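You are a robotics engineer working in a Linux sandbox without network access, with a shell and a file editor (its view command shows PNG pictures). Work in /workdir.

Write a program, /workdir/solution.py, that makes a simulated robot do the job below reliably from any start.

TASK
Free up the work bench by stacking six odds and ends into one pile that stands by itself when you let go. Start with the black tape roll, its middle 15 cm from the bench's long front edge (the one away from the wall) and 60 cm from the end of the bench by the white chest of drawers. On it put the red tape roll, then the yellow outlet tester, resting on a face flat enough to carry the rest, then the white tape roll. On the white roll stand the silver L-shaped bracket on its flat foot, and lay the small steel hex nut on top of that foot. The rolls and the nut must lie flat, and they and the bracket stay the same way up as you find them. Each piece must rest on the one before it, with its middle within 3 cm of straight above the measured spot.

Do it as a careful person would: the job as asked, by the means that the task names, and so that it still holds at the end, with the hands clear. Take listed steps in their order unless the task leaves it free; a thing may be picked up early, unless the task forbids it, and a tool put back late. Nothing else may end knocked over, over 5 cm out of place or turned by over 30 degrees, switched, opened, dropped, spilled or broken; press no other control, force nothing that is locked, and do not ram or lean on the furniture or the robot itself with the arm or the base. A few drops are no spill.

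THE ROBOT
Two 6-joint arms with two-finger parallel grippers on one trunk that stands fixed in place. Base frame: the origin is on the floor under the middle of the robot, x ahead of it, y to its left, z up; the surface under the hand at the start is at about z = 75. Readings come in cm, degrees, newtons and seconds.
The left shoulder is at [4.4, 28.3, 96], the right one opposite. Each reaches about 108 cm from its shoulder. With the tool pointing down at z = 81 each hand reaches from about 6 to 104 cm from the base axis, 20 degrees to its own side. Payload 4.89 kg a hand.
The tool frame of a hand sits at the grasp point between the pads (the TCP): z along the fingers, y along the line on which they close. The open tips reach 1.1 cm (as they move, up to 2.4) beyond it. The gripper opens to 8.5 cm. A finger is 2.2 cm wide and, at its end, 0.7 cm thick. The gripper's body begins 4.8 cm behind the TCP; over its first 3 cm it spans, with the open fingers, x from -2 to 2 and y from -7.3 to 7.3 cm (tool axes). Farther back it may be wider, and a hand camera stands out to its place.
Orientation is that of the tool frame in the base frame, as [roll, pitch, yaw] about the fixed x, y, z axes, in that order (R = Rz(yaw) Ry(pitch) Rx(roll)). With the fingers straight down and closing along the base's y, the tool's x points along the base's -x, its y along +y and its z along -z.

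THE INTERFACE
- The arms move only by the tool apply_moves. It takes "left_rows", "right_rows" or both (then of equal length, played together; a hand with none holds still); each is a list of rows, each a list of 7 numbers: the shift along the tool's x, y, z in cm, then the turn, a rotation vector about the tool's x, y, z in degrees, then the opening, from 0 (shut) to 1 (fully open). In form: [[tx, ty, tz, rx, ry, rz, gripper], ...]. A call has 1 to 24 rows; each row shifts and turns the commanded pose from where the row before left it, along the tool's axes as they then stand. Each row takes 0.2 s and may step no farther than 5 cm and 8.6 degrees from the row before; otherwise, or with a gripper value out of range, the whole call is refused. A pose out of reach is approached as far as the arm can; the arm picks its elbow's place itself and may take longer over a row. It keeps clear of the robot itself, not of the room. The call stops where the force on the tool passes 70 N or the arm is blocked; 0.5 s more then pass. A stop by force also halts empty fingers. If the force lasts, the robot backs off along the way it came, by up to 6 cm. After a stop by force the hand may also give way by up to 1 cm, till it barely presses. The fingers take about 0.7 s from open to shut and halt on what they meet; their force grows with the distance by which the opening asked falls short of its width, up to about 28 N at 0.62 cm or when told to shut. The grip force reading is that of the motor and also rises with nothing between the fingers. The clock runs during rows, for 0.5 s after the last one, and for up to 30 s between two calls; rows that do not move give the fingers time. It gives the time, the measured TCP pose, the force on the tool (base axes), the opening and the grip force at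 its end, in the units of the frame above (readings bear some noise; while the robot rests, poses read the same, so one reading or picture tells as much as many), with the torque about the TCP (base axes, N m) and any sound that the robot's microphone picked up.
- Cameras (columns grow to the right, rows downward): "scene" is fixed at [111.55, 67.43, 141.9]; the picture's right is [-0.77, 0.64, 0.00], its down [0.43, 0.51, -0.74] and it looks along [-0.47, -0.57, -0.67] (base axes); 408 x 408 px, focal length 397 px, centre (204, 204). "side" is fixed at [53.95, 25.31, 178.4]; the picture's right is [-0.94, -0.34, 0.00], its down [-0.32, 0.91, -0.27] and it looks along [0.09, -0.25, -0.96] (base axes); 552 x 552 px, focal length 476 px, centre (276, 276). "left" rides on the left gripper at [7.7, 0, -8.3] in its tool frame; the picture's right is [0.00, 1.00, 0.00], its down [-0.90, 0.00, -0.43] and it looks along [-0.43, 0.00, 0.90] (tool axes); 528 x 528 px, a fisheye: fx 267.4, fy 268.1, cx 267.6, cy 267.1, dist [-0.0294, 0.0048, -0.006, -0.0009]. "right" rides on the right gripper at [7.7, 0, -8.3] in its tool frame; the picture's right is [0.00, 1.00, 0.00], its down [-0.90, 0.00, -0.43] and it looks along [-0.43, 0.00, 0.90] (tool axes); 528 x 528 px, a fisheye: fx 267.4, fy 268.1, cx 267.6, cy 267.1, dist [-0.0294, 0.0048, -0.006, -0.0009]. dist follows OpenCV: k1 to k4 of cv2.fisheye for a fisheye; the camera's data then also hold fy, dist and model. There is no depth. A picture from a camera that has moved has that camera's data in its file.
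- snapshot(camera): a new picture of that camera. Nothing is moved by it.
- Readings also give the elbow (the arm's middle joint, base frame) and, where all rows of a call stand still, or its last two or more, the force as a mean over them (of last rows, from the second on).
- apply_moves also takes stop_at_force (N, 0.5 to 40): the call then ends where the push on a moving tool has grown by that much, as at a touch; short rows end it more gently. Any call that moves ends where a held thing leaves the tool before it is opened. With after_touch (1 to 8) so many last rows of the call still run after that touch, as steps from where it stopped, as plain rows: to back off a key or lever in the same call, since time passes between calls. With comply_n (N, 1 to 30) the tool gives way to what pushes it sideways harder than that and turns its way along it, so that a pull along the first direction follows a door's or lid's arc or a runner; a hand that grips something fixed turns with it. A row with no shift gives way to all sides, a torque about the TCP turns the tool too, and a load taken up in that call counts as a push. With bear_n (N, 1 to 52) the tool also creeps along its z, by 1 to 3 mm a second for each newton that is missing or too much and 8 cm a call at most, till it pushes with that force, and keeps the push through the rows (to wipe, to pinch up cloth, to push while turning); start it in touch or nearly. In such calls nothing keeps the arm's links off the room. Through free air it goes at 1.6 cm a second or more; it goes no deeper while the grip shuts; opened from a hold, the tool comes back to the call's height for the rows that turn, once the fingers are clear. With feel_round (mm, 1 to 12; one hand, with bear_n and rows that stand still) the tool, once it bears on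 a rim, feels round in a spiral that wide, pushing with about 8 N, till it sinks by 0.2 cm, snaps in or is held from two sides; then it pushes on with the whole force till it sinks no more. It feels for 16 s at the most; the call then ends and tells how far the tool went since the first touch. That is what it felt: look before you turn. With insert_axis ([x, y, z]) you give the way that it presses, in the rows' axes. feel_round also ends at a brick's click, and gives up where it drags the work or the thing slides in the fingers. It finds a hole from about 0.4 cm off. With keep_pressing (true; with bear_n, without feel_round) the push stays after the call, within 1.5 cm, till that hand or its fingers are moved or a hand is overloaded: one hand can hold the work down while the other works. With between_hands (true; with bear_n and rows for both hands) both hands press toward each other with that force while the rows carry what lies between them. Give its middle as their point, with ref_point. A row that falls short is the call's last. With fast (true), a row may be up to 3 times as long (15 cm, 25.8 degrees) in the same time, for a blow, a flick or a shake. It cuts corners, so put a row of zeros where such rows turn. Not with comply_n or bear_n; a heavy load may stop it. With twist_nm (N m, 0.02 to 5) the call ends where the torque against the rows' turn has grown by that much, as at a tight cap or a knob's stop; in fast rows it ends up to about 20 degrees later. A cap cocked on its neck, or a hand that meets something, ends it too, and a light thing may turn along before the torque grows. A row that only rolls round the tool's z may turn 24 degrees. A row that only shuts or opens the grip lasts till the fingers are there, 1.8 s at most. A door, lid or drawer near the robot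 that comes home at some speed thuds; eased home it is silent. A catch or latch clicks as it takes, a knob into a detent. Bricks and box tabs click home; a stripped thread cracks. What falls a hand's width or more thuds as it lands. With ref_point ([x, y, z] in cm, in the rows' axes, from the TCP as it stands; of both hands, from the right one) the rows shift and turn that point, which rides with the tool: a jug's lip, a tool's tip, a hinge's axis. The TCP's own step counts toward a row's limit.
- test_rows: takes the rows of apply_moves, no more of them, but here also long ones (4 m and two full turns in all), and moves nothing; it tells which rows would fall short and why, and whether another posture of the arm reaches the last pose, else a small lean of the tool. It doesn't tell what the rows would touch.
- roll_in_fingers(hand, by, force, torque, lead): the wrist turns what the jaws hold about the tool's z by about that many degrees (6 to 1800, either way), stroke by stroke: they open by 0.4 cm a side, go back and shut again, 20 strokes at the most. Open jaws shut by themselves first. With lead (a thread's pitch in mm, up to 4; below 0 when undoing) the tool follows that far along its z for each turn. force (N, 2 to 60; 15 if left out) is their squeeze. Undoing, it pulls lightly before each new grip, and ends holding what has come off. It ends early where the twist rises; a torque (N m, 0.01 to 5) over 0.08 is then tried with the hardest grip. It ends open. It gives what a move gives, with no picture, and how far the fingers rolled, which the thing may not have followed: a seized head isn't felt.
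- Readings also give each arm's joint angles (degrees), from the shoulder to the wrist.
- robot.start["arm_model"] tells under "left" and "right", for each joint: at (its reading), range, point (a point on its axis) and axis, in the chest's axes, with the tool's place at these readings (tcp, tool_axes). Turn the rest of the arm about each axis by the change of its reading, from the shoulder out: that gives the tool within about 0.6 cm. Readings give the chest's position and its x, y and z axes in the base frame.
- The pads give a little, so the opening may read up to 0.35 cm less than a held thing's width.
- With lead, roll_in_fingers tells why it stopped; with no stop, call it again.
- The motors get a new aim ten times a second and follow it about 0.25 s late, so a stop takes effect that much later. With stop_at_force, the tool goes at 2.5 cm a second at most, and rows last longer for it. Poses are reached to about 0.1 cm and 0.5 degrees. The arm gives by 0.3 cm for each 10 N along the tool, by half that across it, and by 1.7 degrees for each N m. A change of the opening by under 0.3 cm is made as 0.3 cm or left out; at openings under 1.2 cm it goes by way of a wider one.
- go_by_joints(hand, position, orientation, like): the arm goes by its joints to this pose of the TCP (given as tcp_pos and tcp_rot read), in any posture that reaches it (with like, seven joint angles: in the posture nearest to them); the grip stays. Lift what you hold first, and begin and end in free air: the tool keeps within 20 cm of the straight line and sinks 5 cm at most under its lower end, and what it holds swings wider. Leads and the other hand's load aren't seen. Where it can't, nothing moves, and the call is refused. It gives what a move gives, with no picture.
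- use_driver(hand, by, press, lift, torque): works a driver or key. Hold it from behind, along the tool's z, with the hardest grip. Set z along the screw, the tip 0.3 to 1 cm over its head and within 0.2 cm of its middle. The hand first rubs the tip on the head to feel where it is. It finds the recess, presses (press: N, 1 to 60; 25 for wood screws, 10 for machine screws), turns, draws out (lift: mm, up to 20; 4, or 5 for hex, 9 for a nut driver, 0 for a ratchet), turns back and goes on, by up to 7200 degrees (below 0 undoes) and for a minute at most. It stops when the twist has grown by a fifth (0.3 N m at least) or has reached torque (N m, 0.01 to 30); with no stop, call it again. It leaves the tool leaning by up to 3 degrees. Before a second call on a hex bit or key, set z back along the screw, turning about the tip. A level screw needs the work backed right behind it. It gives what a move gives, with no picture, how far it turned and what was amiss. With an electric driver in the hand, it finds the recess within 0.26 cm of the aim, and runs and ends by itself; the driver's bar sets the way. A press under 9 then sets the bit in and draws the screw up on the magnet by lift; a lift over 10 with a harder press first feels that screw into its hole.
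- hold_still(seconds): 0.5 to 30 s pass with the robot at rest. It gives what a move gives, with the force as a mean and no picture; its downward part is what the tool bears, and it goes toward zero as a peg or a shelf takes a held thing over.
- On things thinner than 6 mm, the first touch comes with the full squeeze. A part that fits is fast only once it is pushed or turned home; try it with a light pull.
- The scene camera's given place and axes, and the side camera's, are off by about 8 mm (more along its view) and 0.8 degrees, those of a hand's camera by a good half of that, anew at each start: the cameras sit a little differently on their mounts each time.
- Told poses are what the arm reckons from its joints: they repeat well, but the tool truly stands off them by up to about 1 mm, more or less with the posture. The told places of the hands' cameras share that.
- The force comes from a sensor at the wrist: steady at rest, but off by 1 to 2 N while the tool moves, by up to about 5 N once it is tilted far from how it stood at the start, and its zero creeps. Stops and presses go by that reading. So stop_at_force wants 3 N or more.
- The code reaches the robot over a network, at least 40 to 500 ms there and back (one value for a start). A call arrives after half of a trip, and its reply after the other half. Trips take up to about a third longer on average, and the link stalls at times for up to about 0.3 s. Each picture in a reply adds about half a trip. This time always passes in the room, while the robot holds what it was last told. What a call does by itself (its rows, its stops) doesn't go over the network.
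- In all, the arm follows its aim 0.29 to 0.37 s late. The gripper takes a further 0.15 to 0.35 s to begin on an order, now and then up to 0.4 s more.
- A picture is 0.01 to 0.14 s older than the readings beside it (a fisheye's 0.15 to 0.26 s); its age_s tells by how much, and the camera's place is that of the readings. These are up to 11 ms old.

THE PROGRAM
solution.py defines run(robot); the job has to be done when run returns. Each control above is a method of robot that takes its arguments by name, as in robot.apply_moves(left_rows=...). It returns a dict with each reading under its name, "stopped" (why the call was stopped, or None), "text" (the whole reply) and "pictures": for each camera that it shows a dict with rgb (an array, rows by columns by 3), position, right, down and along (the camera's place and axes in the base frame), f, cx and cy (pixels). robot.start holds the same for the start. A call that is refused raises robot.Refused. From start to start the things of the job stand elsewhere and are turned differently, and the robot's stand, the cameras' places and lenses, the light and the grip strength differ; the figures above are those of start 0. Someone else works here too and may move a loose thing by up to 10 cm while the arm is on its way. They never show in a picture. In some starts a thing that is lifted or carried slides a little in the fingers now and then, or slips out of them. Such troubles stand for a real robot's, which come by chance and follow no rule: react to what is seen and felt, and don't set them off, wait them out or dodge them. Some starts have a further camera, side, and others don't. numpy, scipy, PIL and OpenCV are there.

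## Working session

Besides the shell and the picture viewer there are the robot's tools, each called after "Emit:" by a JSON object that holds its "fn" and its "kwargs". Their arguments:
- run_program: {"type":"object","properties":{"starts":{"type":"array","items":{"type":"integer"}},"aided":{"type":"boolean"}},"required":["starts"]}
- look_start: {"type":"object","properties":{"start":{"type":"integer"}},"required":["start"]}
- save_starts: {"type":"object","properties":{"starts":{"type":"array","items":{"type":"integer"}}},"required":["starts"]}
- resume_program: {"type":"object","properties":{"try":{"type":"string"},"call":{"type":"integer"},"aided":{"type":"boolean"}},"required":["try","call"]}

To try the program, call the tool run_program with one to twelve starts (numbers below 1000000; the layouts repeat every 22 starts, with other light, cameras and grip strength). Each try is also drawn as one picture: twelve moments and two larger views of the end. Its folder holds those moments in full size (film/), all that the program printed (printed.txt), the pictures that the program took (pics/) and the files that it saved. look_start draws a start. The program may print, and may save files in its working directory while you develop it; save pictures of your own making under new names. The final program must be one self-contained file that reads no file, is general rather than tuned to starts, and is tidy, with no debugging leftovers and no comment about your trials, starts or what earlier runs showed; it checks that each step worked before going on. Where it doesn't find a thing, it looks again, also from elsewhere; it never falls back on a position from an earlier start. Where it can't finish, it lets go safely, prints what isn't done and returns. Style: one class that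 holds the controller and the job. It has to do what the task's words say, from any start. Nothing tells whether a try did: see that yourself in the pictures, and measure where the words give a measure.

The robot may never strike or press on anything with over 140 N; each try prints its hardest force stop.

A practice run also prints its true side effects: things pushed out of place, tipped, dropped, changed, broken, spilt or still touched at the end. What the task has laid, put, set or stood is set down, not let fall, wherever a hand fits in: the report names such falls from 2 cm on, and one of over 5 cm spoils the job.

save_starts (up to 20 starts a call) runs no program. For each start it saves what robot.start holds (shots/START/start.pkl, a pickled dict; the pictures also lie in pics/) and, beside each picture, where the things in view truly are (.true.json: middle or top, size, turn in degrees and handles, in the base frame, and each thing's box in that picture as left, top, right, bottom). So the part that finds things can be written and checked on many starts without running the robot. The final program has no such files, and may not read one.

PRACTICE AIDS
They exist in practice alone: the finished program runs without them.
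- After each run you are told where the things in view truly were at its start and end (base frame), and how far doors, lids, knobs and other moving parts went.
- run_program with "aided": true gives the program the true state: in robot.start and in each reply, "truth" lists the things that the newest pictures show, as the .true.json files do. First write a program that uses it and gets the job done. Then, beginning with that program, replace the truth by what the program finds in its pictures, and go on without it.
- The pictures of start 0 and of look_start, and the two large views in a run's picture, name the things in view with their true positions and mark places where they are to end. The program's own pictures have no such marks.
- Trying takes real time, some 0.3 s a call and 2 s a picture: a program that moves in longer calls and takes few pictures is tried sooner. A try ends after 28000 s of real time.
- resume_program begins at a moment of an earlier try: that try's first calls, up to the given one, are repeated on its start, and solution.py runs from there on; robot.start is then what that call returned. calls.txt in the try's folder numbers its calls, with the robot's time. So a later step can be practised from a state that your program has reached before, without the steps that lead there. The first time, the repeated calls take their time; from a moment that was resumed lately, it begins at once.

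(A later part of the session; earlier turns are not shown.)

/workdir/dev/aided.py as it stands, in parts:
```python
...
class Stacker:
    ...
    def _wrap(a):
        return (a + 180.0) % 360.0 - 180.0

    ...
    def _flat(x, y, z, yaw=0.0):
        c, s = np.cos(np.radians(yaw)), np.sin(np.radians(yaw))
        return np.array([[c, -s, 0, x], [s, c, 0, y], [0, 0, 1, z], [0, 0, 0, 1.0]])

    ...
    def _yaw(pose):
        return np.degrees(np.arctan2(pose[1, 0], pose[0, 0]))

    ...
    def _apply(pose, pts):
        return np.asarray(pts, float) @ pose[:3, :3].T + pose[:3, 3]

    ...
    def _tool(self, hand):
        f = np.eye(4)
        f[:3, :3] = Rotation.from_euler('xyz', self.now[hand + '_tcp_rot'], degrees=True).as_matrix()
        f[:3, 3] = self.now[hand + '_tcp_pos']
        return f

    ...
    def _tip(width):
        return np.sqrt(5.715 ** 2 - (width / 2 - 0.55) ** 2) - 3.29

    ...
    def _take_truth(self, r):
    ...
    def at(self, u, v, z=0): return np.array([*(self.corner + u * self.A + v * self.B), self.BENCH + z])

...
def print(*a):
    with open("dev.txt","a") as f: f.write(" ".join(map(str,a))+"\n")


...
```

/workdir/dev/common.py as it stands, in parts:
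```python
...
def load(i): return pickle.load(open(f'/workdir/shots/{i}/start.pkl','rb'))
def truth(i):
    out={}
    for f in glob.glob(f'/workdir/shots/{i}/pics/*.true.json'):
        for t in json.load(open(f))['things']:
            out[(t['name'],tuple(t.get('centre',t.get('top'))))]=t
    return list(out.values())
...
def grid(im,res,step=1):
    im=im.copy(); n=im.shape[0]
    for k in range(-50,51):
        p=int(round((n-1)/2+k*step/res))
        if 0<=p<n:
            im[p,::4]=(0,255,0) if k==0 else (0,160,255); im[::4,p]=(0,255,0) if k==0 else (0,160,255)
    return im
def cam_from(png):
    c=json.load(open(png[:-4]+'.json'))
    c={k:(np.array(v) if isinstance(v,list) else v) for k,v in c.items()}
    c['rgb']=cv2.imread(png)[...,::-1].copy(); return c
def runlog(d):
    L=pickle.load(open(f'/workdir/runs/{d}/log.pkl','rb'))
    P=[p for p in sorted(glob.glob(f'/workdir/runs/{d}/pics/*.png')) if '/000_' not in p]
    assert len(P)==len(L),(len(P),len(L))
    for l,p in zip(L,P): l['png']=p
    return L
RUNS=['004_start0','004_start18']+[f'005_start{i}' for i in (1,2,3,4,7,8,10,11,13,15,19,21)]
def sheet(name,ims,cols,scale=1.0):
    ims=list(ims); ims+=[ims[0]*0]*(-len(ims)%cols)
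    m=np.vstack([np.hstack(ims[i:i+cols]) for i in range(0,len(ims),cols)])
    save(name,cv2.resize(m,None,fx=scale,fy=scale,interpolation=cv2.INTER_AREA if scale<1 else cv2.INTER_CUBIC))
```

View /workdir/view/h.png

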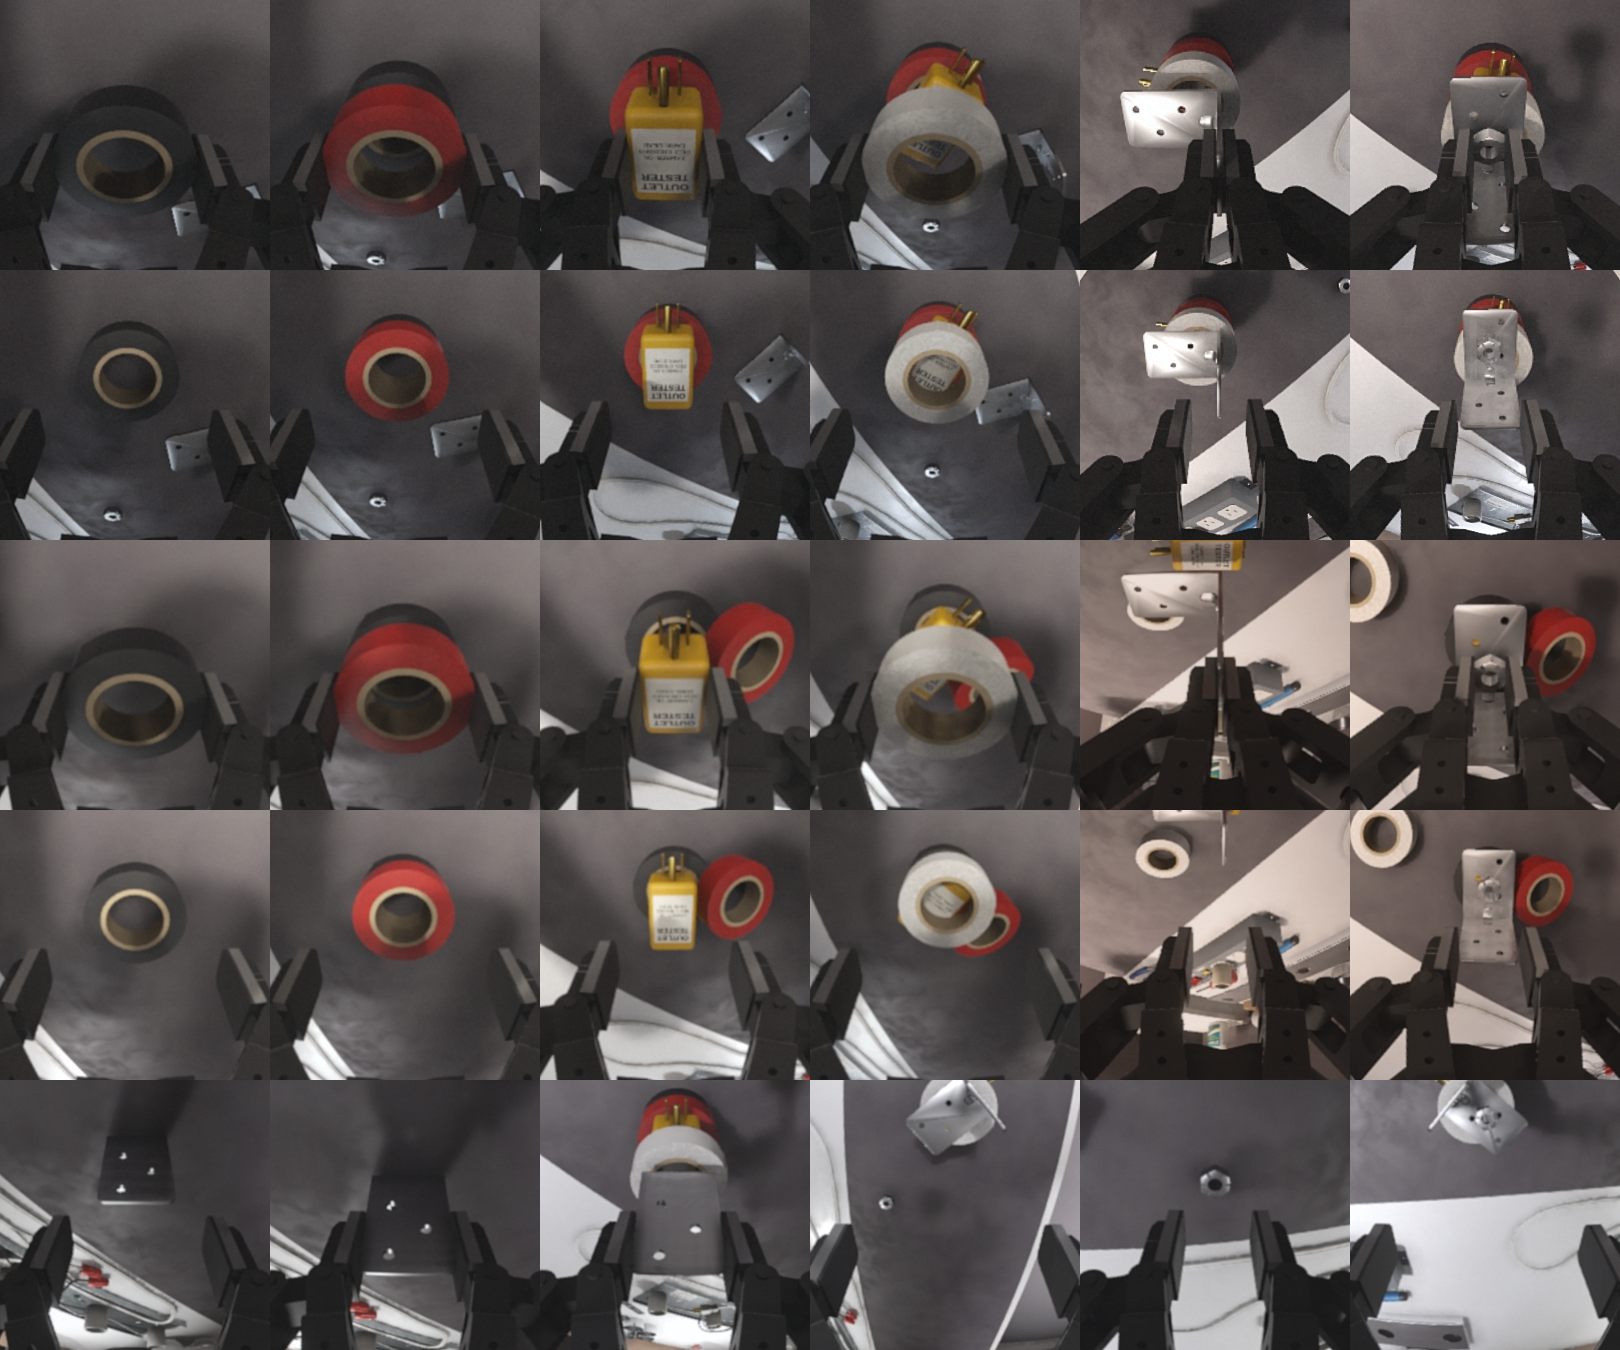

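```bash
cd /workdir/dev; cat > vis.py <<'E'
import itertools, cv2, numpy as np
from scipy.optimize import least_squares
from scipy.spatial.transform import Rotation
import aided
class V(aided.Stacker):
    LENS = np.array([7.7, 0.0, -8.3])
    def __init__(self, robot):
        super().__init__(robot)
        self.mount = {h: np.eye(4) for h in ('left', 'right', 'scene', 'side')}

    @staticmethod
    def _shift(steps):
        """Poses for rows of [x, y, z, turn about x, y, z]."""
        steps = np.asarray(steps, float)
        out = np.zeros(steps.shape[:-1] + (4, 4))
        out[..., :3, :3] = Rotation.from_rotvec(steps[..., 3:], degrees=True).as_matrix()
        out[..., :3, 3], out[..., 3, 3] = steps[..., :3], 1
        return out

    def _view(self, camera, picture):
        view = dict(picture, camera=camera, told=np.eye(4))
        view['told'][:3] = np.column_stack([picture[k] for k in ('right', 'down', 'along', 'position')])
        free = np.zeros(picture['rgb'].shape[:2], np.uint8)
        free[2:-2, 2:-2] = 1
        if camera in self.arms:
            rows, cols = np.indices(free.shape)
            free[np.hypot(cols - view['cx'], rows - view['cy']) > 0.99 * view['f']] = 0
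            y = max(self.now[camera + '_width'], 0) / 2
            tip = self._tip(2 * y)
            parts = [[(1.1, y, tip), (1.1, y + 0.75, tip), (1.1, y, tip - 3.8), (1.1, y + 1.3, tip - 2), (1.3, y + 2, tip - 3.8)],
                     [(1.9, y + 0.1, tip - 3.8), (1.9, y + 2.8, tip - 3.8), (1.9, y + 3.6, -4.8), (1.9, 7.3, -7), (1.9, 0.5, -8.3), (1.9, 7.3, -8.3)],
                     [(2, 0, -4.8), (2, 3.5, -4.8), (3.8, 0, -7.8), (3.8, 5, -8.3), (6, 0, -8.3)]]
            for part, side in itertools.product(parts, (-1, 1)):
                corners = np.vstack([np.array(part) * (sx, side, 1) for sx in (-1, 1)])
                corners = np.linspace(corners[:, None], corners[None], 5).reshape(-1, 3)
                pixels = self._pixels(view, self._apply(self._tool(camera), corners))
                cv2.fillConvexPoly(free, cv2.convexHull(pixels.astype(np.int32)), 0)
            free = cv2.erode(free, np.ones((5, 5), np.uint8))
        view['free'] = free.astype(np.float32)
        view['image'] = np.log(picture['rgb'].astype(np.float32) + 20)
        view['edges'] = self._edge_field(view['image']) * view['free'][..., None]
        return view

    FLOOR = 0.03
    def _edge_field(self, image):
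        smooth = cv2.GaussianBlur(image, (0, 0), 0.8)
        gx, gy = cv2.Scharr(smooth, -1, 1, 0) / 32, cv2.Scharr(smooth, -1, 0, 1) / 32
        xx, yy, xy = (gx * gx).sum(2), (gy * gy).sum(2), (gx * gy).sum(2)
        size = np.sqrt(xx + yy) + 1e-6
        peak = cv2.GaussianBlur(cv2.dilate(size, np.ones((5, 5), np.uint8)), (0, 0), 1.5)
        return np.dstack([xx - yy, 2 * xy]) / (size * (peak + self.FLOOR))[..., None]

    def _eye(self, view):
        return view['told'] @ self.mount[view['camera']]

    def _pixels(self, view, points):
        eye = self._eye(view)
        x, y, z = np.moveaxis((points - eye[:3, 3]) @ eye[:3, :3], -1, 0)
        if 'dist' in view:
            r = np.hypot(x, y) + 1e-9
            angle = np.minimum(np.arctan2(r, z), 1.4)
            k = angle * np.polyval([*view['dist'][::-1], 1], angle * angle) / r
        else:
            k = 1 / np.maximum(z, 1e-3)
        return np.stack([view['cx'] + view['f'] * x * k, view['cy'] + view.get('fy', view['f']) * y * k], -1).astype(np.float32)

    @staticmethod
    def _sample(image, pixels):
        return cv2.remap(image, pixels, None, cv2.INTER_LINEAR)

    @staticmethod
    def _ring(x, y, z, r, n):
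        a = np.linspace(0, 2 * np.pi, n, endpoint=False)
        return np.column_stack([x + r * np.cos(a), y + r * np.sin(a), z + 0 * a, -np.sin(a), np.cos(a), 0 * a])

    @staticmethod
    def _lines(corners, spacing):
        out = []
        for a, b in itertools.pairwise(np.array(corners, float)):
            length = np.linalg.norm(b - a)
            n = max(1, round(length / spacing))
            out += [[*(a + (b - a) * (i + 0.5) / n), *(b - a) / length] for i in range(n)]
        return np.array(out)

    def _scores(self, views, outline, poses, weights=None):
        total = np.zeros(len(poses))
        points = np.einsum('kij,nj->kni', poses[:, :3, :3], outline[:, :3]) + poses[:, None, :3, 3]
        ahead = points + 0.05 * np.einsum('kij,nj->kni', poses[:, :3, :3], outline[:, 3:6])
        for i, view in enumerate(views):
            pixels = self._pixels(view, points)
            tx, ty = np.moveaxis(self._pixels(view, ahead) - pixels, -1, 0)
            field = self._sample(view['edges'], pixels)
            e = (field[..., 0] * (ty * ty - tx * tx) - field[..., 1] * 2 * tx * ty) / (tx * tx + ty * ty + 1e-6)
            total += e.mean(1) / len(views) if weights is None else e @ weights[i]
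        return total

    def _refine(self, score, pose, steps, rounds=7):
        moves = np.array(list(itertools.product(*[(0, -s, s) if s else (0,) for s in steps])), float)
        for _ in range(40):
            trials = pose @ self._shift(moves)
            values = score(trials)
            pose = trials[values.argmax()]
            if values.argmax() == 0:
                moves, rounds = moves / 2, rounds - 1
                if not rounds:
                    break
        return values.max(), pose
E
cat >> common.py <<'E'
def setup(d,cls):
    L=runlog(d)
    class R: start=load(int(d.split('start')[1]) if int(d.split('start')[1])<40 else 0)
    s=cls(R)
    def view(l):
        s.now=l['now']; return s._view(l['hand'],cam_from(l['png']))
    return s,L,view
E
cat > t_cal.py <<'E'
from common import *
import vis,time
from scipy.optimize import least_squares
def calib(s,L,view,verbose=False):
    O=np.vstack([s._ring(0,0,1.9,r,40) for r in (1.66,2.0)])
    for hand in ('right','left'):
        ls=[l for l in L if l['hand']==hand and (l['tag']=='calib' or (l['tag']=='survey' and hand=='right'))]
        vs=[view(l) for l in ls]; obs=[]
        P0=np.array([ls[0]['poses'][n][:2,3] for n in ('black roll','red roll','white roll')])
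        for v in vs:
            for k,p in enumerate(P0):
                g=np.array([[x,y,0,0,0,0] for x in np.arange(-1.5,1.6,.1) for y in np.arange(-1.5,1.6,.1)])
                poses=s._flat(*p,75)@s._shift(g)
                sc=s._scores([v],O,poses)
                q,pose=s._refine(lambda P:s._scores([v],O,P),poses[sc.argmax()],(.1,.1,0,0,0,0))
                if q>.45: obs.append((v,k,s._pixels(v,s._apply(pose,(0,0,1.9))),q))
        def res(x):
            s.mount[hand]=s._shift(x[:6])
            return np.concatenate([(s._pixels(v,np.array([*x[6+2*k:8+2*k],76.9])).astype(float)-uv)/.5 for v,k,uv,q in obs]+[x[:3]/.4,x[3:6]/.5])
        r=least_squares(res,np.r_[np.full(6,1e-3),P0.ravel()],diff_step=None,jac=lambda x:np.array([(res(x+e)-res(x-e))/.04 for e in np.eye(12)*.02]).T,loss='soft_l1')
        e=res(r.x)
        if verbose: print(hand,len(obs),'q',np.round([min(o[3] for o in obs),np.mean([o[3] for o in obs])],2),'mount',r.x[:6].round(2),'err',(r.x[6:]-P0.ravel()).round(2),'rms',(e[:-6].std()*.5).round(2))
if __name__=='__main__':
  M={}
  for d in RUNS:
    s,L,view=setup(d,vis.V); calib(s,L,view,True); M[d]=s.mount
  pickle.dump(M,open('mounts.pkl','wb'))
  ims=[]
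  for l in L:
    if l['tag'] in('hover tester','carried red roll','carried tester','carried bracket','near nut','carried nut'):
        v=view(l); im=v['rgb'].copy(); im=np.clip(im*1.6,0,255).astype(np.uint8); im[cv2.Canny((v['free']*255).astype(np.uint8),50,100)>0]=(0,255,0); ims.append(im[200:])
  sheet('m',ims,3)
E
time python3 t_cal.py
```

```text
right 14 q [0.54 0.67] mount [-0.05 -0.   -0.46 -0.09  0.27  0.44] err [-0.07  0.09  0.01  0.15 -0.02  0.09] rms 0.08
left 8 q [0.46 0.58] mount [-0.04  0.13  0.04 -0.1   0.1   0.04] err [-0.11  0.01 -0.03  0.18 -0.13  0.07] rms 0.12
right 13 q [0.47 0.58] mount [ 0.37  0.11 -1.68 -0.19 -0.01  0.54] err [-0.12 -0.15  0.03 -0.07 -0.05 -0.02] rms 0.31
left 7 q [0.47 0.66] mount [-0.2  -0.04 -0.01 -0.22  0.06  0.07] err [-0.24  0.17 -0.03 -0.39  0.18 -0.14] rms 0.12
right 13 q [0.51 0.59] mount [ 0.13 -0.23  0.05  0.92  0.62  0.17] err [0.13 0.05 0.12 0.04 0.1  0.09] rms 0.19
left 6 q [0.64 0.74] mount [ 0.35  0.02 -0.01 -0.21  0.01 -0.04] err [-0.01  0.09 -0.12 -0.05  0.    0.  ] rms 0.13
right 13 q [0.5  0.58] mount [-0.2   0.43  0.98 -0.66 -0.2  -0.09] err [ 0.14 -0.09  0.08 -0.1   0.08 -0.17] rms 0.59
left 4 q [0.68 0.75] mount [-0.31  0.37  0.05 -0.3  -0.23 -0.06] err [-0.09  0.49 -0.04 -0.25  0.    0.  ] rms 0.11
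right 13 q [0.48 0.55] mount [-0.06 -0.83  0.36 -0.35  0.   -0.  ] err [-0.01 -0.03  0.16  0.06  0.11  0.08] rms 0.44
left 7 q [0.5  0.66] mount [-0.19 -0.06 -0.02 -0.03 -0.19 -0.04] err [-0.22  0.4  -0.24 -0.14  0.04  0.04] rms 0.07
right 13 q [0.63 0.69] mount [-0.23 -0.1  -0.25 -0.17 -0.18 -0.56] err [-0.02  0.3   0.05  0.22  0.02  0.25] rms 0.09
left 9 q [0.57 0.7 ] mount [-0.62 -0.31 -0.04  0.11 -0.28 -0.05] err [-0.17  0.22 -0.09 -0.03 -0.09  0.13] rms 0.07
right 14 q [0.62 0.68] mount [ 0.46  0.2  -0.09  0.07  0.11 -0.12] err [-0.14  0.04 -0.1   0.07 -0.08  0.12] rms 0.09
left 9 q [0.61 0.73] mount [-0.14 -0.09 -0.02  0.01 -0.16 -0.04] err [-0.08  0.33 -0.15 -0.23  0.18  0.03] rms 0.07
right 13 q [0.56 0.63] mount [ 0.41 -0.25  0.03  0.1  -0.11  0.2 ] err [-0.13 -0.09 -0.06 -0.09 -0.14 -0.08] rms 0.1
left 9 q [0.49 0.66] mount [ 0.22 -0.25 -0.04  0.39  0.08  0.01] err [-0.13  0.13 -0.18 -0.75  0.2  -0.26] rms 0.09
right 13 q [0.49 0.6 ] mount [ 0.09  0.67  0.48 -0.13  0.09  0.07] err [ 0.06 -0.07  0.08 -0.01  0.06  0.02] rms 0.1
left 9 q [0.53 0.61] mount [-0.13 -0.11 -0.02 -0.11 -0.18 -0.09] err [0.   0.   0.2  0.03 0.13 0.13] rms 0.11
right 14 q [0.56 0.62] mount [-0.33 -0.02  0.02  0.36 -0.   -0.17] err [-0.03  0.09  0.01  0.07 -0.07  0.05] rms 0.26
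left 9 q [0.49 0.66] mount [-0.11  0.25  0.01  0.18 -0.11 -0.04] err [-0.03  0.17  0.04 -0.26  0.16 -0.02] rms 0.16
right 13 q [0.59 0.67] mount [ 0.06  0.39 -0.31 -0.13 -0.13  0.38] err [-0.07 -0.12 -0.04 -0.09 -0.04 -0.14] rms 0.12
left 7 q [0.59 0.64] mount [-0.1   0.12  0.01  0.04 -0.33 -0.12] err [-0.12 -0.08 -0.03  0.05 -0.08 -0.04] rms 0.14
right 14 q [0.58 0.66] mount [ 0.04  0.11 -0.43 -0.06 -0.49  0.36] err [-0.07  0.03 -0.05  0.07 -0.02  0.03] rms 0.08
left 7 q [0.46 0.66] mount [ 0.25 -0.26 -0.03 -0.05 -0.07 -0.07] err [-0.24  0.75 -0.09 -0.22  0.45  0.1 ] rms 0.11
right 14 q [0.51 0.63] mount [ 0.    0.08  0.02 -0.34  0.32 -0.07] err [-0.01  0.05  0.    0.15 -0.03  0.12] rms 0.28
left 6 q [0.51 0.6 ] mount [-0.23  0.58  0.07  0.04 -0.04  0.03] err [-0.38  0.66 -0.17 -0.23  0.    0.  ] rms 0.16
right 14 q [0.56 0.65] mount [-0.35  0.09 -0.11 -0.02 -0.01  0.11] err [-0.12  0.11 -0.09  0.19 -0.06  0.13] rms 0.12
left 9 q [0.48 0.62] mount [-0.01  0.05  0.01  0.2   0.41  0.16] err [-0.12 -0.02 -0.05  0.05 -0.06  0.02] rms 0.13
real	0m15.239s
user	0m14.461s
sys	0m0.874s
```

View /workdir/view/m.png

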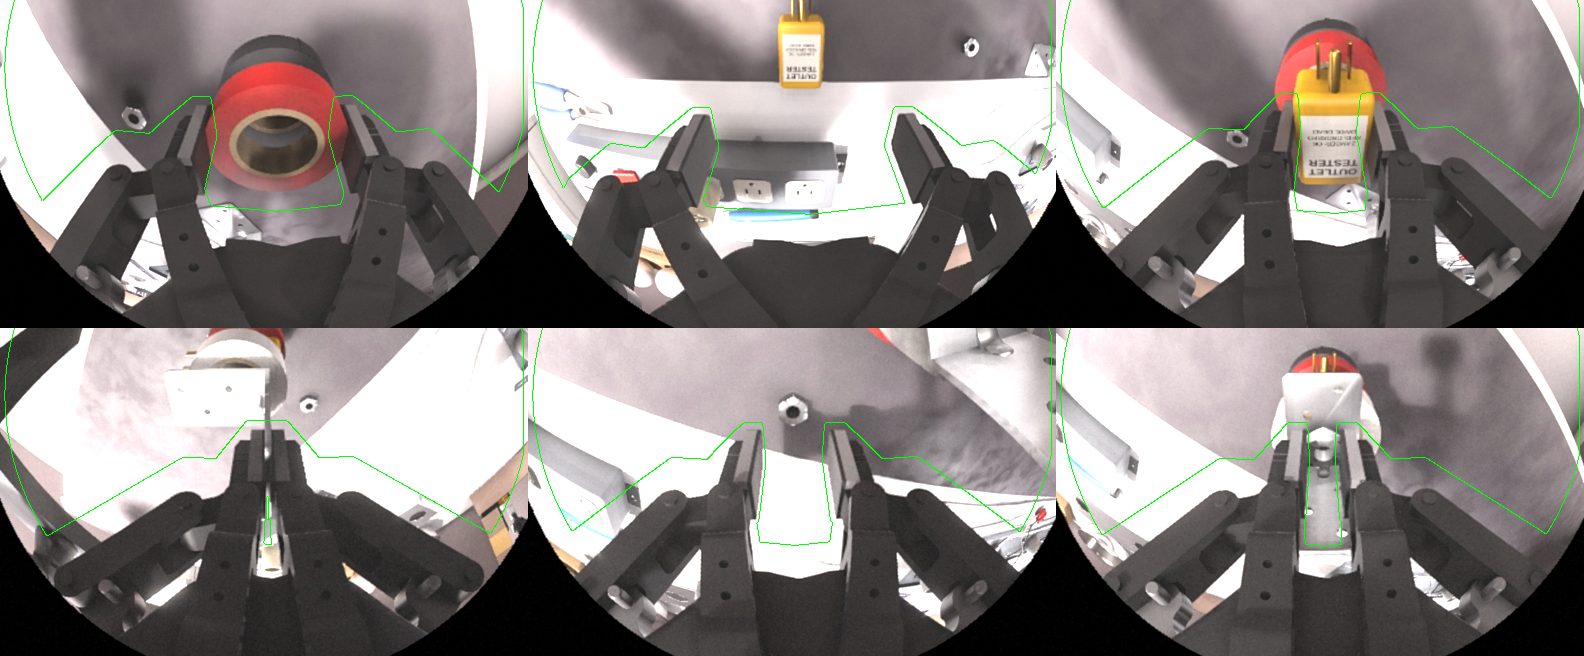

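```bash
cd /workdir/dev; cat > t_ref.py <<'E'
from common import *
import vis
from scipy.optimize import least_squares
M={};radii=[]
for d in RUNS:
    s,L,view=setup(d,vis.V)
    O={'roll':np.vstack([s._ring(0,0,1.9,r,40) for r in (1.66,2.0)]),
       'nut':np.vstack([s._ring(0,0,.8,.45,16),s._lines([(.92*np.cos(a),.92*np.sin(a),.7) for a in np.radians(np.arange(0,361,60))],.25)]),
       'bracket':np.vstack([s._lines([(-2.8,2,.2),(3,2,.2),(3,-2,.2),(-2.8,-2,.2)],.3)]+[s._ring(x,y,.2,.26,10) for x,y in((-.85,-.8),(.6,.85),(2.05,-.8))])}
    for hand in ('right','left'):
        obs=[]
        for l in L:
            if l['hand']!=hand or l['held'] or l['tag'].startswith(('grasp','lost')): continue
            v=view(l)
            seen=[t['centre'] for t in l['truth'] if 'centre' in t]
            for n,p in l['poses'].items():
                k=n.split()[-1]
                if k=='tester' or l['raw'][n]['tilt']>1 or l['raw'][n]['centre'] not in seen: continue
                if any(m!=n and np.hypot(*(q-p)[:2,3])<4 and q[2,3]>p[2,3] for m,q in l['poses'].items()): continue
                p=p.copy(); p[2,3]=l['raw'][n]['foot_top_z'][0]
                c=s._apply(p,(0,0,O[k][0,2])); dv=s._eye(v)[:3,3]-c
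                if np.linalg.norm(dv)>(36 if k=='roll' else 30) or dv[2]<.7*np.linalg.norm(dv): continue
                if s._sample(v['free'],s._pixels(v,s._apply(p,O[k][:,:3])[None])).mean()<.95: continue
                g=np.array([[x,y,0,0,0,0] for x in np.arange(-1.2,1.3,.1) for y in np.arange(-1.2,1.3,.1)])
                poses=p@s._shift(g); sc=s._scores([v],O[k],poses)
                q,pose=s._refine(lambda P:s._scores([v],O[k],P),poses[sc.argmax()],(.1,.1,0,0,0,0),6)
                if q>.45: obs.append((v,c,s._pixels(v,s._apply(pose,(0,0,O[k][0,2]))),np.linalg.norm(dv),k,p,n))
        def res(x):
            s.mount[hand]=s._shift(x[:6])
            return np.concatenate([(s._pixels(v,c).astype(float)-uv)*dist/267/.07 for v,c,uv,dist,*_ in obs]+[x[:3]/.5,x[3:6]/.5])
        r=least_squares(res,np.zeros(6),jac=lambda x:np.array([(res(x+e)-res(x-e))/.04 for e in np.eye(6)*.02]).T,loss='soft_l1')
        e=res(r.x)
        print(d,hand,len(obs),'mount',r.x.round(2),'med/max cm',(np.median(abs(e[:-6]))*.07).round(3),(abs(e[:-6]).max()*.07).round(2))
        if hand=='right':
          for v,c,uv,dist,k,p,n in obs:
            if k=='roll' and dist<17:
                q,pose=s._refine(lambda P:s._scores([v],O[k],P),p,(.1,.1,0,0,0,0),6)
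                rr=np.arange(1.4,3.4,.01); sc=np.array([s._scores([v],s._ring(0,0,1.9,r_,60),pose[None])[0] for r_ in rr])
                radii.append((n,[rr[(rr>a)&(rr<b)][sc[(rr>a)&(rr<b)].argmax()] for a,b in((1.4,1.82),(1.82,2.3),(2.8,3.3))]))
    M[d]=s.mount
pickle.dump(M,open('mounts.pkl','wb'))
for n in ('black roll','red roll','white roll'):
    a=np.array([r for m,r in radii if m==n]); print(n,np.median(a,0),a.std(0).round(3))
E
time python3 t_ref.py
cat > t_avg.py <<'E'
from common import *
import vis
M=pickle.load(open('mounts.pkl','rb'))
res=.025; g=(np.arange(320)-159.5)*res; U,W=np.meshgrid(g,-g); Z=U*0
planes={'foot':('bracket',np.stack([U,W,Z+.2],-1)),'up_in':('bracket',np.stack([Z-2.8,U,W+3],-1)),'up_out':('bracket',np.stack([Z-3,U,W+3],-1)),
'tester':('tester',np.stack([U,W,Z+2.7],-1)),'nut':('nut',np.stack([U/3,W/3,Z+.8],-1))}
acc={k:[] for k in planes}
for d in RUNS:
    s,L,view=setup(d,vis.V); s.mount=M[d]
    for l in L:
        if l['held'] or l['tag'].split()[0] not in('hover','near','placed','check'): continue
        for k,(n,P) in planes.items():
            if not l['tag'].endswith(n) : continue
            v=view(l); p=l['poses'][n]; e=s._apply(np.linalg.inv(p),s._eye(v)[:3,3])
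            if k=='up_in' and e[0]<1 or k=='up_out' and e[0]>-7 or k=='foot' and e[0]<-3.5: continue
            if k=='nut' and not l['tag'].startswith('near'): continue
            acc[k].append(s._sample(v['rgb'],s._pixels(v,s._apply(p,P))).astype(np.float32))
ims=[];ed=[]
for k,a in acc.items():
    m=np.mean(a,0); ims.append(grid(np.clip(m*220/np.percentile(m,99),0,255).astype(np.uint8),res))
    E=np.mean([(lambda x:x/np.percentile(x,98))(np.linalg.norm(np.gradient(cv2.GaussianBlur(np.log(x+20),(0,0),1.5),axis=(0,1)),axis=(0,3))) for x in a],0)
    ed.append(grid(np.dstack([np.clip(E*255/np.percentile(E,99.7),0,255).astype(np.uint8)]*3),res)); print(k,len(a))
sheet('avg',ims+ed,5)
E
python3 t_avg.py
```

```text
004_start0 right 30 mount [-0.13 -0.11 -0.41 -0.29  0.24  0.35] med/max cm 0.04 0.16
004_start0 left 17 mount [-0.17  0.16  0.37 -0.07  0.19 -0.09] med/max cm 0.054 0.22
004_start18 right 24 mount [ 0.26  0.   -1.68 -0.39  0.31  0.57] med/max cm 0.047 0.21
004_start18 left 13 mount [-0.2   0.08 -0.67 -0.15  0.18  0.3 ] med/max cm 0.032 0.22
005_start1 right 25 mount [ 0.09 -0.26  0.    1.    0.63  0.07] med/max cm 0.026 0.17
005_start1 left 15 mount [ 0.45  0.06 -0.27 -0.32 -0.25  0.  ] med/max cm 0.031 0.08
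005_start2 right 25 mount [-0.2   0.16  1.01 -0.96  0.01 -0.11] med/max cm 0.046 0.35
005_start2 left 10 mount [-0.25  0.23 -0.7  -0.85 -0.47  0.27] med/max cm 0.033 0.1
005_start3 right 22 mount [ 0.06 -0.84  0.42 -0.14 -0.19 -0.47] med/max cm 0.067 0.31
005_start3 left 16 mount [-0.21  0.14 -0.43  0.17 -0.31  0.23] med/max cm 0.019 0.11
005_start4 right 29 mount [-0.38 -0.19 -0.29 -0.33 -0.27 -0.72] med/max cm 0.059 0.27
005_start4 left 20 mount [-0.7  -0.15 -0.3   0.22 -0.2   0.02] med/max cm 0.029 0.2
005_start7 right 31 mount [ 0.27  0.24 -0.01  0.06  0.33 -0.08] med/max cm 0.031 0.22
005_start7 left 17 mount [-0.23 -0.12 -0.6  -0.23 -0.11  0.15] med/max cm 0.05 0.15
005_start8 right 23 mount [ 0.38 -0.14  0.1   0.17  0.09  0.24] med/max cm 0.036 0.18
005_start8 left 16 mount [ 0.17  0.02 -1.17  0.5   0.33 -0.03] med/max cm 0.037 0.13
005_start10 right 30 mount [ 0.04  0.58  0.48 -0.19  0.24 -0.06] med/max cm 0.03 0.11
005_start10 left 14 mount [-0.16 -0.2  -0.04 -0.15 -0.26 -0.69] med/max cm 0.024 0.2
005_start11 right 29 mount [-0.54 -0.01  0.12  0.41  0.29 -0.06] med/max cm 0.028 0.26
005_start11 left 18 mount [-0.14  0.34 -0.43  0.25  0.01 -0.37] med/max cm 0.02 0.13
005_start13 right 36 mount [ 0.16  0.46 -0.27 -0.03 -0.14  0.31] med/max cm 0.031 0.17
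005_start13 left 12 mount [ 0.04  0.15  0.17  0.05 -0.5  -0.26] med/max cm 0.039 0.15
005_start15 right 28 mount [-0.07  0.11 -0.4  -0.1  -0.33  0.37] med/max cm 0.022 0.09
005_start15 left 12 mount [ 0.36 -0.17 -0.97 -0.1  -0.44  0.25] med/max cm 0.021 0.1
005_start19 right 28 mount [-0.18  0.11  0.14 -0.23  0.49 -0.03] med/max cm 0.03 0.14
005_start19 left 11 mount [-0.29  0.96 -1.27  0.12  0.01 -0.26] med/max cm 0.029 0.14
005_start21 right 38 mount [-0.47  0.03 -0.03 -0.24  0.06  0.07] med/max cm 0.038 0.2
005_start21 left 18 mount [0.04 0.05 0.17 0.17 0.44 0.01] med/max cm 0.056 0.16
black roll [1.71 2.06 3.1 ] [0.011 0.014 0.019]
red roll [1.71 2.06 3.12] [0.01  0.013 0.016]
white roll [1.71 2.03 3.13] [0.012 0.042 0.018]
foot 47
up_in 15
up_out 6
tester 60
nut 14
real	0m34.055s
user	0m32.897s
sys	0m0.956s
```

View /workdir/view/avg.png

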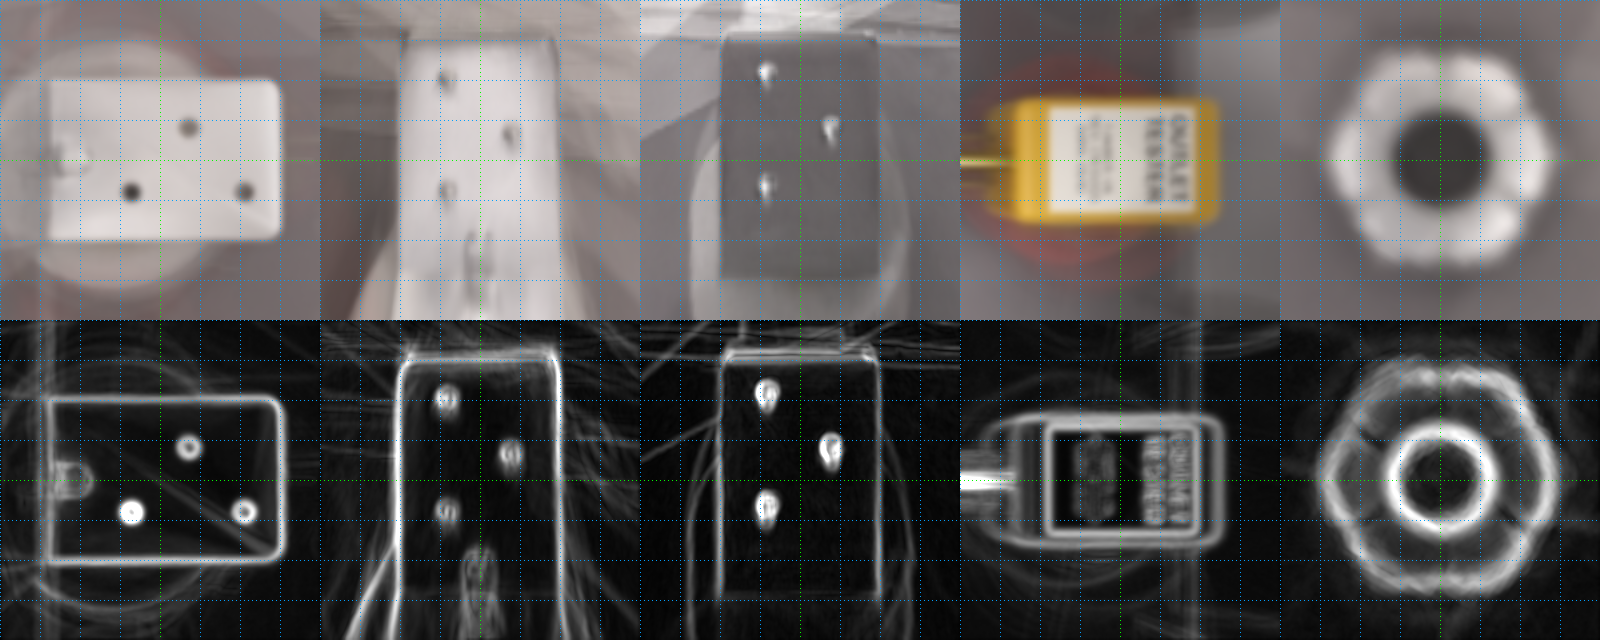

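```bash
cd /workdir/dev; cat > vis2.py <<'E'
import itertools, cv2, numpy as np
from scipy import ndimage
import vis
class V(vis.V):
    def __init__(self, robot):
        super().__init__(robot)
        self.outlines = self._make_outlines()

    def _make_outlines(self):
        holes = ((2.3, -0.8), (3.72, 0.8), (5.12, -0.8))
        hexagon = [(0.93 * np.cos(a), 0.93 * np.sin(a), 0.7) for a in np.radians(np.arange(0, 361, 60))]
        box = lambda x, y, z: self._lines([(x, y, z), (-x, y, z), (-x, -y, z), (x, -y, z), (x, y, z)], 0.3)
        upright = [self._ring(d, y, 0, 0.26, 6)[:, [2, 1, 0, 5, 4, 3]] - (2.9, 0, 0, 0, 0, 0) for d, y in holes]
        return {
            'roll': np.vstack([self._ring(0, 0, 1.9, r, 40) for r in (1.71, 2.05, 3.11)]),
            'tester': np.vstack([box(1.85, 1.33, 2.7), box(2.55, 1.58, 2.6)]),
            'bracket': np.vstack([self._lines([(-2.8, 2.02, 0.2), (3.02, 2.02, 0.2), (3.02, -2.02, 0.2), (-2.8, -2.02, 0.2)], 0.3),
                                  self._lines([(-2.9, 2.02, 0.2), (-2.9, 2.02, 6), (-2.9, -2.02, 6), (-2.9, -2.02, 0.2)], 0.4),
                                  self._lines([(-2.9, 2, 0.2), (-2.9, -2, 0.2)], 0.5),
                                  *[self._ring(d - 3, y, 0.2, 0.26, 12) for d, y in holes], *upright]),
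            'nut': np.vstack([self._ring(0, 0, 0.8, 0.42, 20), self._lines(hexagon, 0.23)])}

    def _weights(self, views, kind, pose):
        """How much each outline point counts in each view: not at all where it is hidden, more where it is seen large."""
        outline, out = self.outlines[kind], []
        for view in views:
            eye = self._apply(np.linalg.inv(pose), self._eye(view)[:3, 3])
            seen = self._sample(view['free'], self._pixels(view, self._apply(pose, outline[None, :, :3])))[0]
            if kind == 'bracket' and eye[0] < -3.2:
                share = (outline[:, :1] + 2.9) / (outline[:, :1] - eye[0])
                cross = outline[:, :3] + share * (eye - outline[:, :3])
                seen[(outline[:, 0] > -2.85) & (abs(cross[:, 1]) < 2.1) & (cross[:, 2] < 6.1)] = 0
            out.append(seen * max(eye[2], 0) ** 2 / np.linalg.norm(eye) ** 4)
        return np.array(out) / (np.sum(out) + 1e-12)

    def _grid(self, spans, steps):
        axes = [np.arange(-np.floor(s / d + 1e-6), s / d + 1e-6) * d if s else [0] for s, d in zip(spans, steps)]
        return self._shift(np.array(list(itertools.product(*axes)), float))

    TURN = {'roll': 0, 'tester': 4, 'bracket': 3, 'nut': 7.5}
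    def _fit(self, views, kind, pose, span=0.45, turn=6, free=False):
        weights = self._weights(views, kind, pose)
        used = [i for i in range(len(views)) if weights[i].sum() > 0.03]
        if not used:
            return 0.0, pose
        score = lambda poses: self._scores([views[i] for i in used], self.outlines[kind], poses, weights[used])
        step = self.TURN[kind]
        trials = pose @ self._grid((span, span, 0, 0, 0, step and (30 if kind == 'nut' else turn)), (0.15, 0.15, 0, 0, 0, step))
        return self._refine(score, trials[score(trials).argmax()], (0.08, 0.08, 0, 0, 0, step / 2), 4)

    def _plane_field(self, views, points):
        total, weight = 0, 1e-9
        for view in views:
            pixels = self._pixels(view, points)
            ray = self._eye(view)[:3, 3] - points
            w = self._sample(view['free'], pixels) * ray[..., 2] ** 2 / np.sum(ray * ray, -1) ** 2
            total = total + self._edge_field(self._sample(view['image'], pixels)) * w[..., None]
            weight = weight + w
        return (total / (weight + 4e-5)[..., None]).astype(np.float32)

    def _candidates(self, views, kind, area, count):
        """area: a pose and the half sizes of the level patch around it."""
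        centre, half = area
        cell = 0.09 if kind == 'nut' else 0.13
        xs, ys = (np.arange(-h, h, cell) for h in half)
        outline = self.outlines[kind]
        outline = outline[(abs(outline[:, 5]) < 1e-6)]
        levels = {'roll': [1.9], 'tester': [2.7], 'bracket': [0.2, 6.0], 'nut': [0.8]}[kind]
        parts = [outline[abs(outline[:, 2] - z) < 0.15] for z in levels]
        fields = [self._plane_field(views, self._apply(centre, np.dstack([*np.meshgrid(xs, ys), np.full((len(ys), len(xs)), z)]))) for z in levels]
        yaws = {'roll': [0], 'tester': range(0, 180, 6), 'bracket': range(0, 360, 5), 'nut': range(0, 60, 15)}[kind]
        n = int(np.hypot(outline[:, 0], outline[:, 1]).max() / cell) + 3
        best, turn = np.full((len(ys), len(xs)), -1.0), np.zeros((len(ys), len(xs)))
        for yaw in yaws:
            total = 0
            for part, field in zip(parts, fields):
                col, row, _ = self._apply(self._flat(0, 0, 0, yaw), part[:, :3]).T / cell + n
                twice = 2 * (np.arctan2(part[:, 4], part[:, 3]) + np.radians(yaw + 90))
                for k, values in enumerate((np.cos(twice), np.sin(twice))):
                    kernel = np.zeros((2 * n + 1, 2 * n + 1), np.float32)
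                    np.add.at(kernel, (np.rint(row).astype(int), np.rint(col).astype(int)), values)
                    total = total + cv2.filter2D(field[..., k], -1, kernel, borderType=cv2.BORDER_CONSTANT)
            turn[total > best] = yaw
            best = np.maximum(best, total)
        rows, cols = np.nonzero(best == ndimage.maximum_filter(best, int(1.5 / cell)))
        order = np.argsort(-best[rows, cols])[:count]
        return [centre @ self._flat(xs[c], ys[r], 0, turn[r, c]) for r, c in zip(rows[order], cols[order])]

    def _colours(self, view, pose, points):
        pixels = self._pixels(view, self._apply(pose, points[None, :, :3]))
        seen = self._sample(view['free'], pixels)[0] > 0.9
        return self._sample(view['image'], pixels)[0], seen
E
cat > t_det.py <<'E'
from common import *
import vis2,time
M=pickle.load(open('mounts.pkl','rb'))
for d in RUNS:
    s,L,view=setup(d,vis2.V); s.mount=M[d]
    ls=[l for l in L if l['tag'] in('survey','calib')]; vs=[view(l) for l in ls]
    s.held=None;s.raw={}; s._take_truth({'truth':truth(int(d.split('start')[1]))}); P=ls[-1]['poses']
    area=(s._flat(*s.at(58,18),45),(58,21)); out=d+' '
    t=time.time()
    for k,c in (('roll',5),('tester',4),('bracket',6),('nut',10)):
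        F=sorted([(*s._fit(vs,k,p),i) for i,p in enumerate(s._candidates(vs,k,area,c))],key=lambda f:-f[0])
        out+=f'| {k[:3]} '; bad=0
        for q,p,i in F:
            n=min(P,key=lambda n:np.hypot(*(P[n]-p)[:2,3])); e=np.hypot(*(P[n]-p)[:2,3])
            if n.endswith(k) and e<.6: out+=f"{q:.2f}(#{i} {e:.2f}"+('' if k=='roll' else f" {s._wrap((s._yaw(p)-s._yaw(P[n]))*{'tester':2,'bracket':1,'nut':6}[k])/{'tester':2,'bracket':1,'nut':6}[k]:.0f}")+') '
            elif not bad: bad=1; out+=f"x{q:.2f}{n[:3] if e<5 else ''} "
    print(out,round(time.time()-t))
E
python3 t_det.py
```

```text
004_start0 | rol 0.60(#0 0.09) 0.55(#2 0.07) 0.54(#1 0.03) x0.19tes | tes 0.55(#0 0.08 0) x0.39 | bra 0.48(#0 0.12 -1) x0.25 | nut 0.62(#0 0.14 -0) x0.39  7
004_start18 | rol 0.70(#0 0.08) 0.64(#1 0.19) 0.60(#2 0.04) x0.20tes | tes 0.56(#0 0.11 0) x0.40 | bra 0.50(#0 0.10 1) x0.25 | nut 0.56(#0 0.03 -1) x0.40  7
005_start1 | rol 0.66(#0 0.03) 0.56(#2 0.06) 0.55(#1 0.07) x0.18whi | tes 0.52(#0 0.06 0) x0.39 | bra 0.55(#0 0.04 -1) x0.20bra | nut 0.60(#0 0.02 0) x0.37  8
005_start2 | rol 0.67(#0 0.09) 0.54(#1 0.04) 0.52(#2 0.07) x0.31 | tes 0.51(#0 0.00 0) x0.38 | bra 0.51(#0 0.04 0) x0.27 | nut x0.41 0.41(#0 0.03 10)  7
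005_start3 | rol 0.67(#0 0.08) 0.60(#1 0.05) 0.59(#2 0.07) x0.18tes | tes 0.57(#0 0.11 0) x0.36 | bra 0.58(#0 0.06 -0) x0.27 | nut 0.60(#0 0.09 2) x0.38  7
005_start4 | rol 0.62(#0 0.07) 0.54(#1 0.13) 0.52(#2 0.14) x0.23 | tes 0.53(#0 0.05 0) x0.43 | bra 0.47(#0 0.08 0) x0.19 | nut 0.55(#0 0.04 -1) x0.40  7
005_start7 | rol 0.67(#0 0.09) 0.63(#1 0.08) 0.61(#2 0.06) x0.27 | tes 0.59(#0 0.13 0) x0.42 | bra 0.49(#0 0.17 -0) x0.26 | nut 0.51(#0 0.14 2) x0.40  7
005_start8 | rol 0.68(#0 0.10) 0.57(#1 0.11) 0.56(#2 0.09) x0.25 | tes 0.57(#0 0.07 0) x0.42 | bra 0.42(#0 0.01 1) x0.24 | nut 0.58(#0 0.06 -0) x0.35  7
005_start10 | rol 0.68(#0 0.05) 0.64(#1 0.11) 0.57(#2 0.06) x0.19tes | tes 0.58(#0 0.10 0) x0.40 | bra 0.45(#0 0.10 1) x0.22 | nut 0.52(#0 0.02 27) x0.37  7
005_start11 | rol 0.70(#0 0.00) 0.59(#1 0.04) 0.58(#2 0.06) x0.23 | tes 0.57(#0 0.02 0) x0.41 | bra 0.49(#0 0.11 0) x0.27 | nut 0.44(#0 0.06 3) x0.39  7
005_start13 | rol 0.69(#0 0.06) 0.61(#2 0.12) 0.60(#1 0.09) x0.20tes | tes 0.60(#0 0.15 0) x0.41 | bra 0.49(#0 0.13 -1) x0.25 | nut 0.48(#0 0.13 -6) x0.35  6
005_start15 | rol 0.72(#0 0.04) 0.64(#1 0.04) 0.56(#2 0.05) x0.20tes | tes 0.61(#0 0.04 0) x0.45 | bra 0.45(#0 0.03 0) x0.25 | nut 0.43(#0 0.01 -0) x0.39  7
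005_start19 | rol 0.68(#0 0.09) 0.60(#2 0.11) 0.57(#1 0.08) x0.31 | tes 0.57(#0 0.11 0) x0.47 | bra 0.47(#0 0.02 0) x0.26 | nut 0.57(#0 0.06 2) x0.38  7
005_start21 | rol 0.64(#0 0.10) 0.59(#1 0.12) 0.56(#2 0.02) x0.19tes | tes 0.55(#0 0.04 0) x0.42 | bra 0.41(#0 0.20 1) x0.26 | nut 0.40(#0 0.05 4) x0.37  7
```

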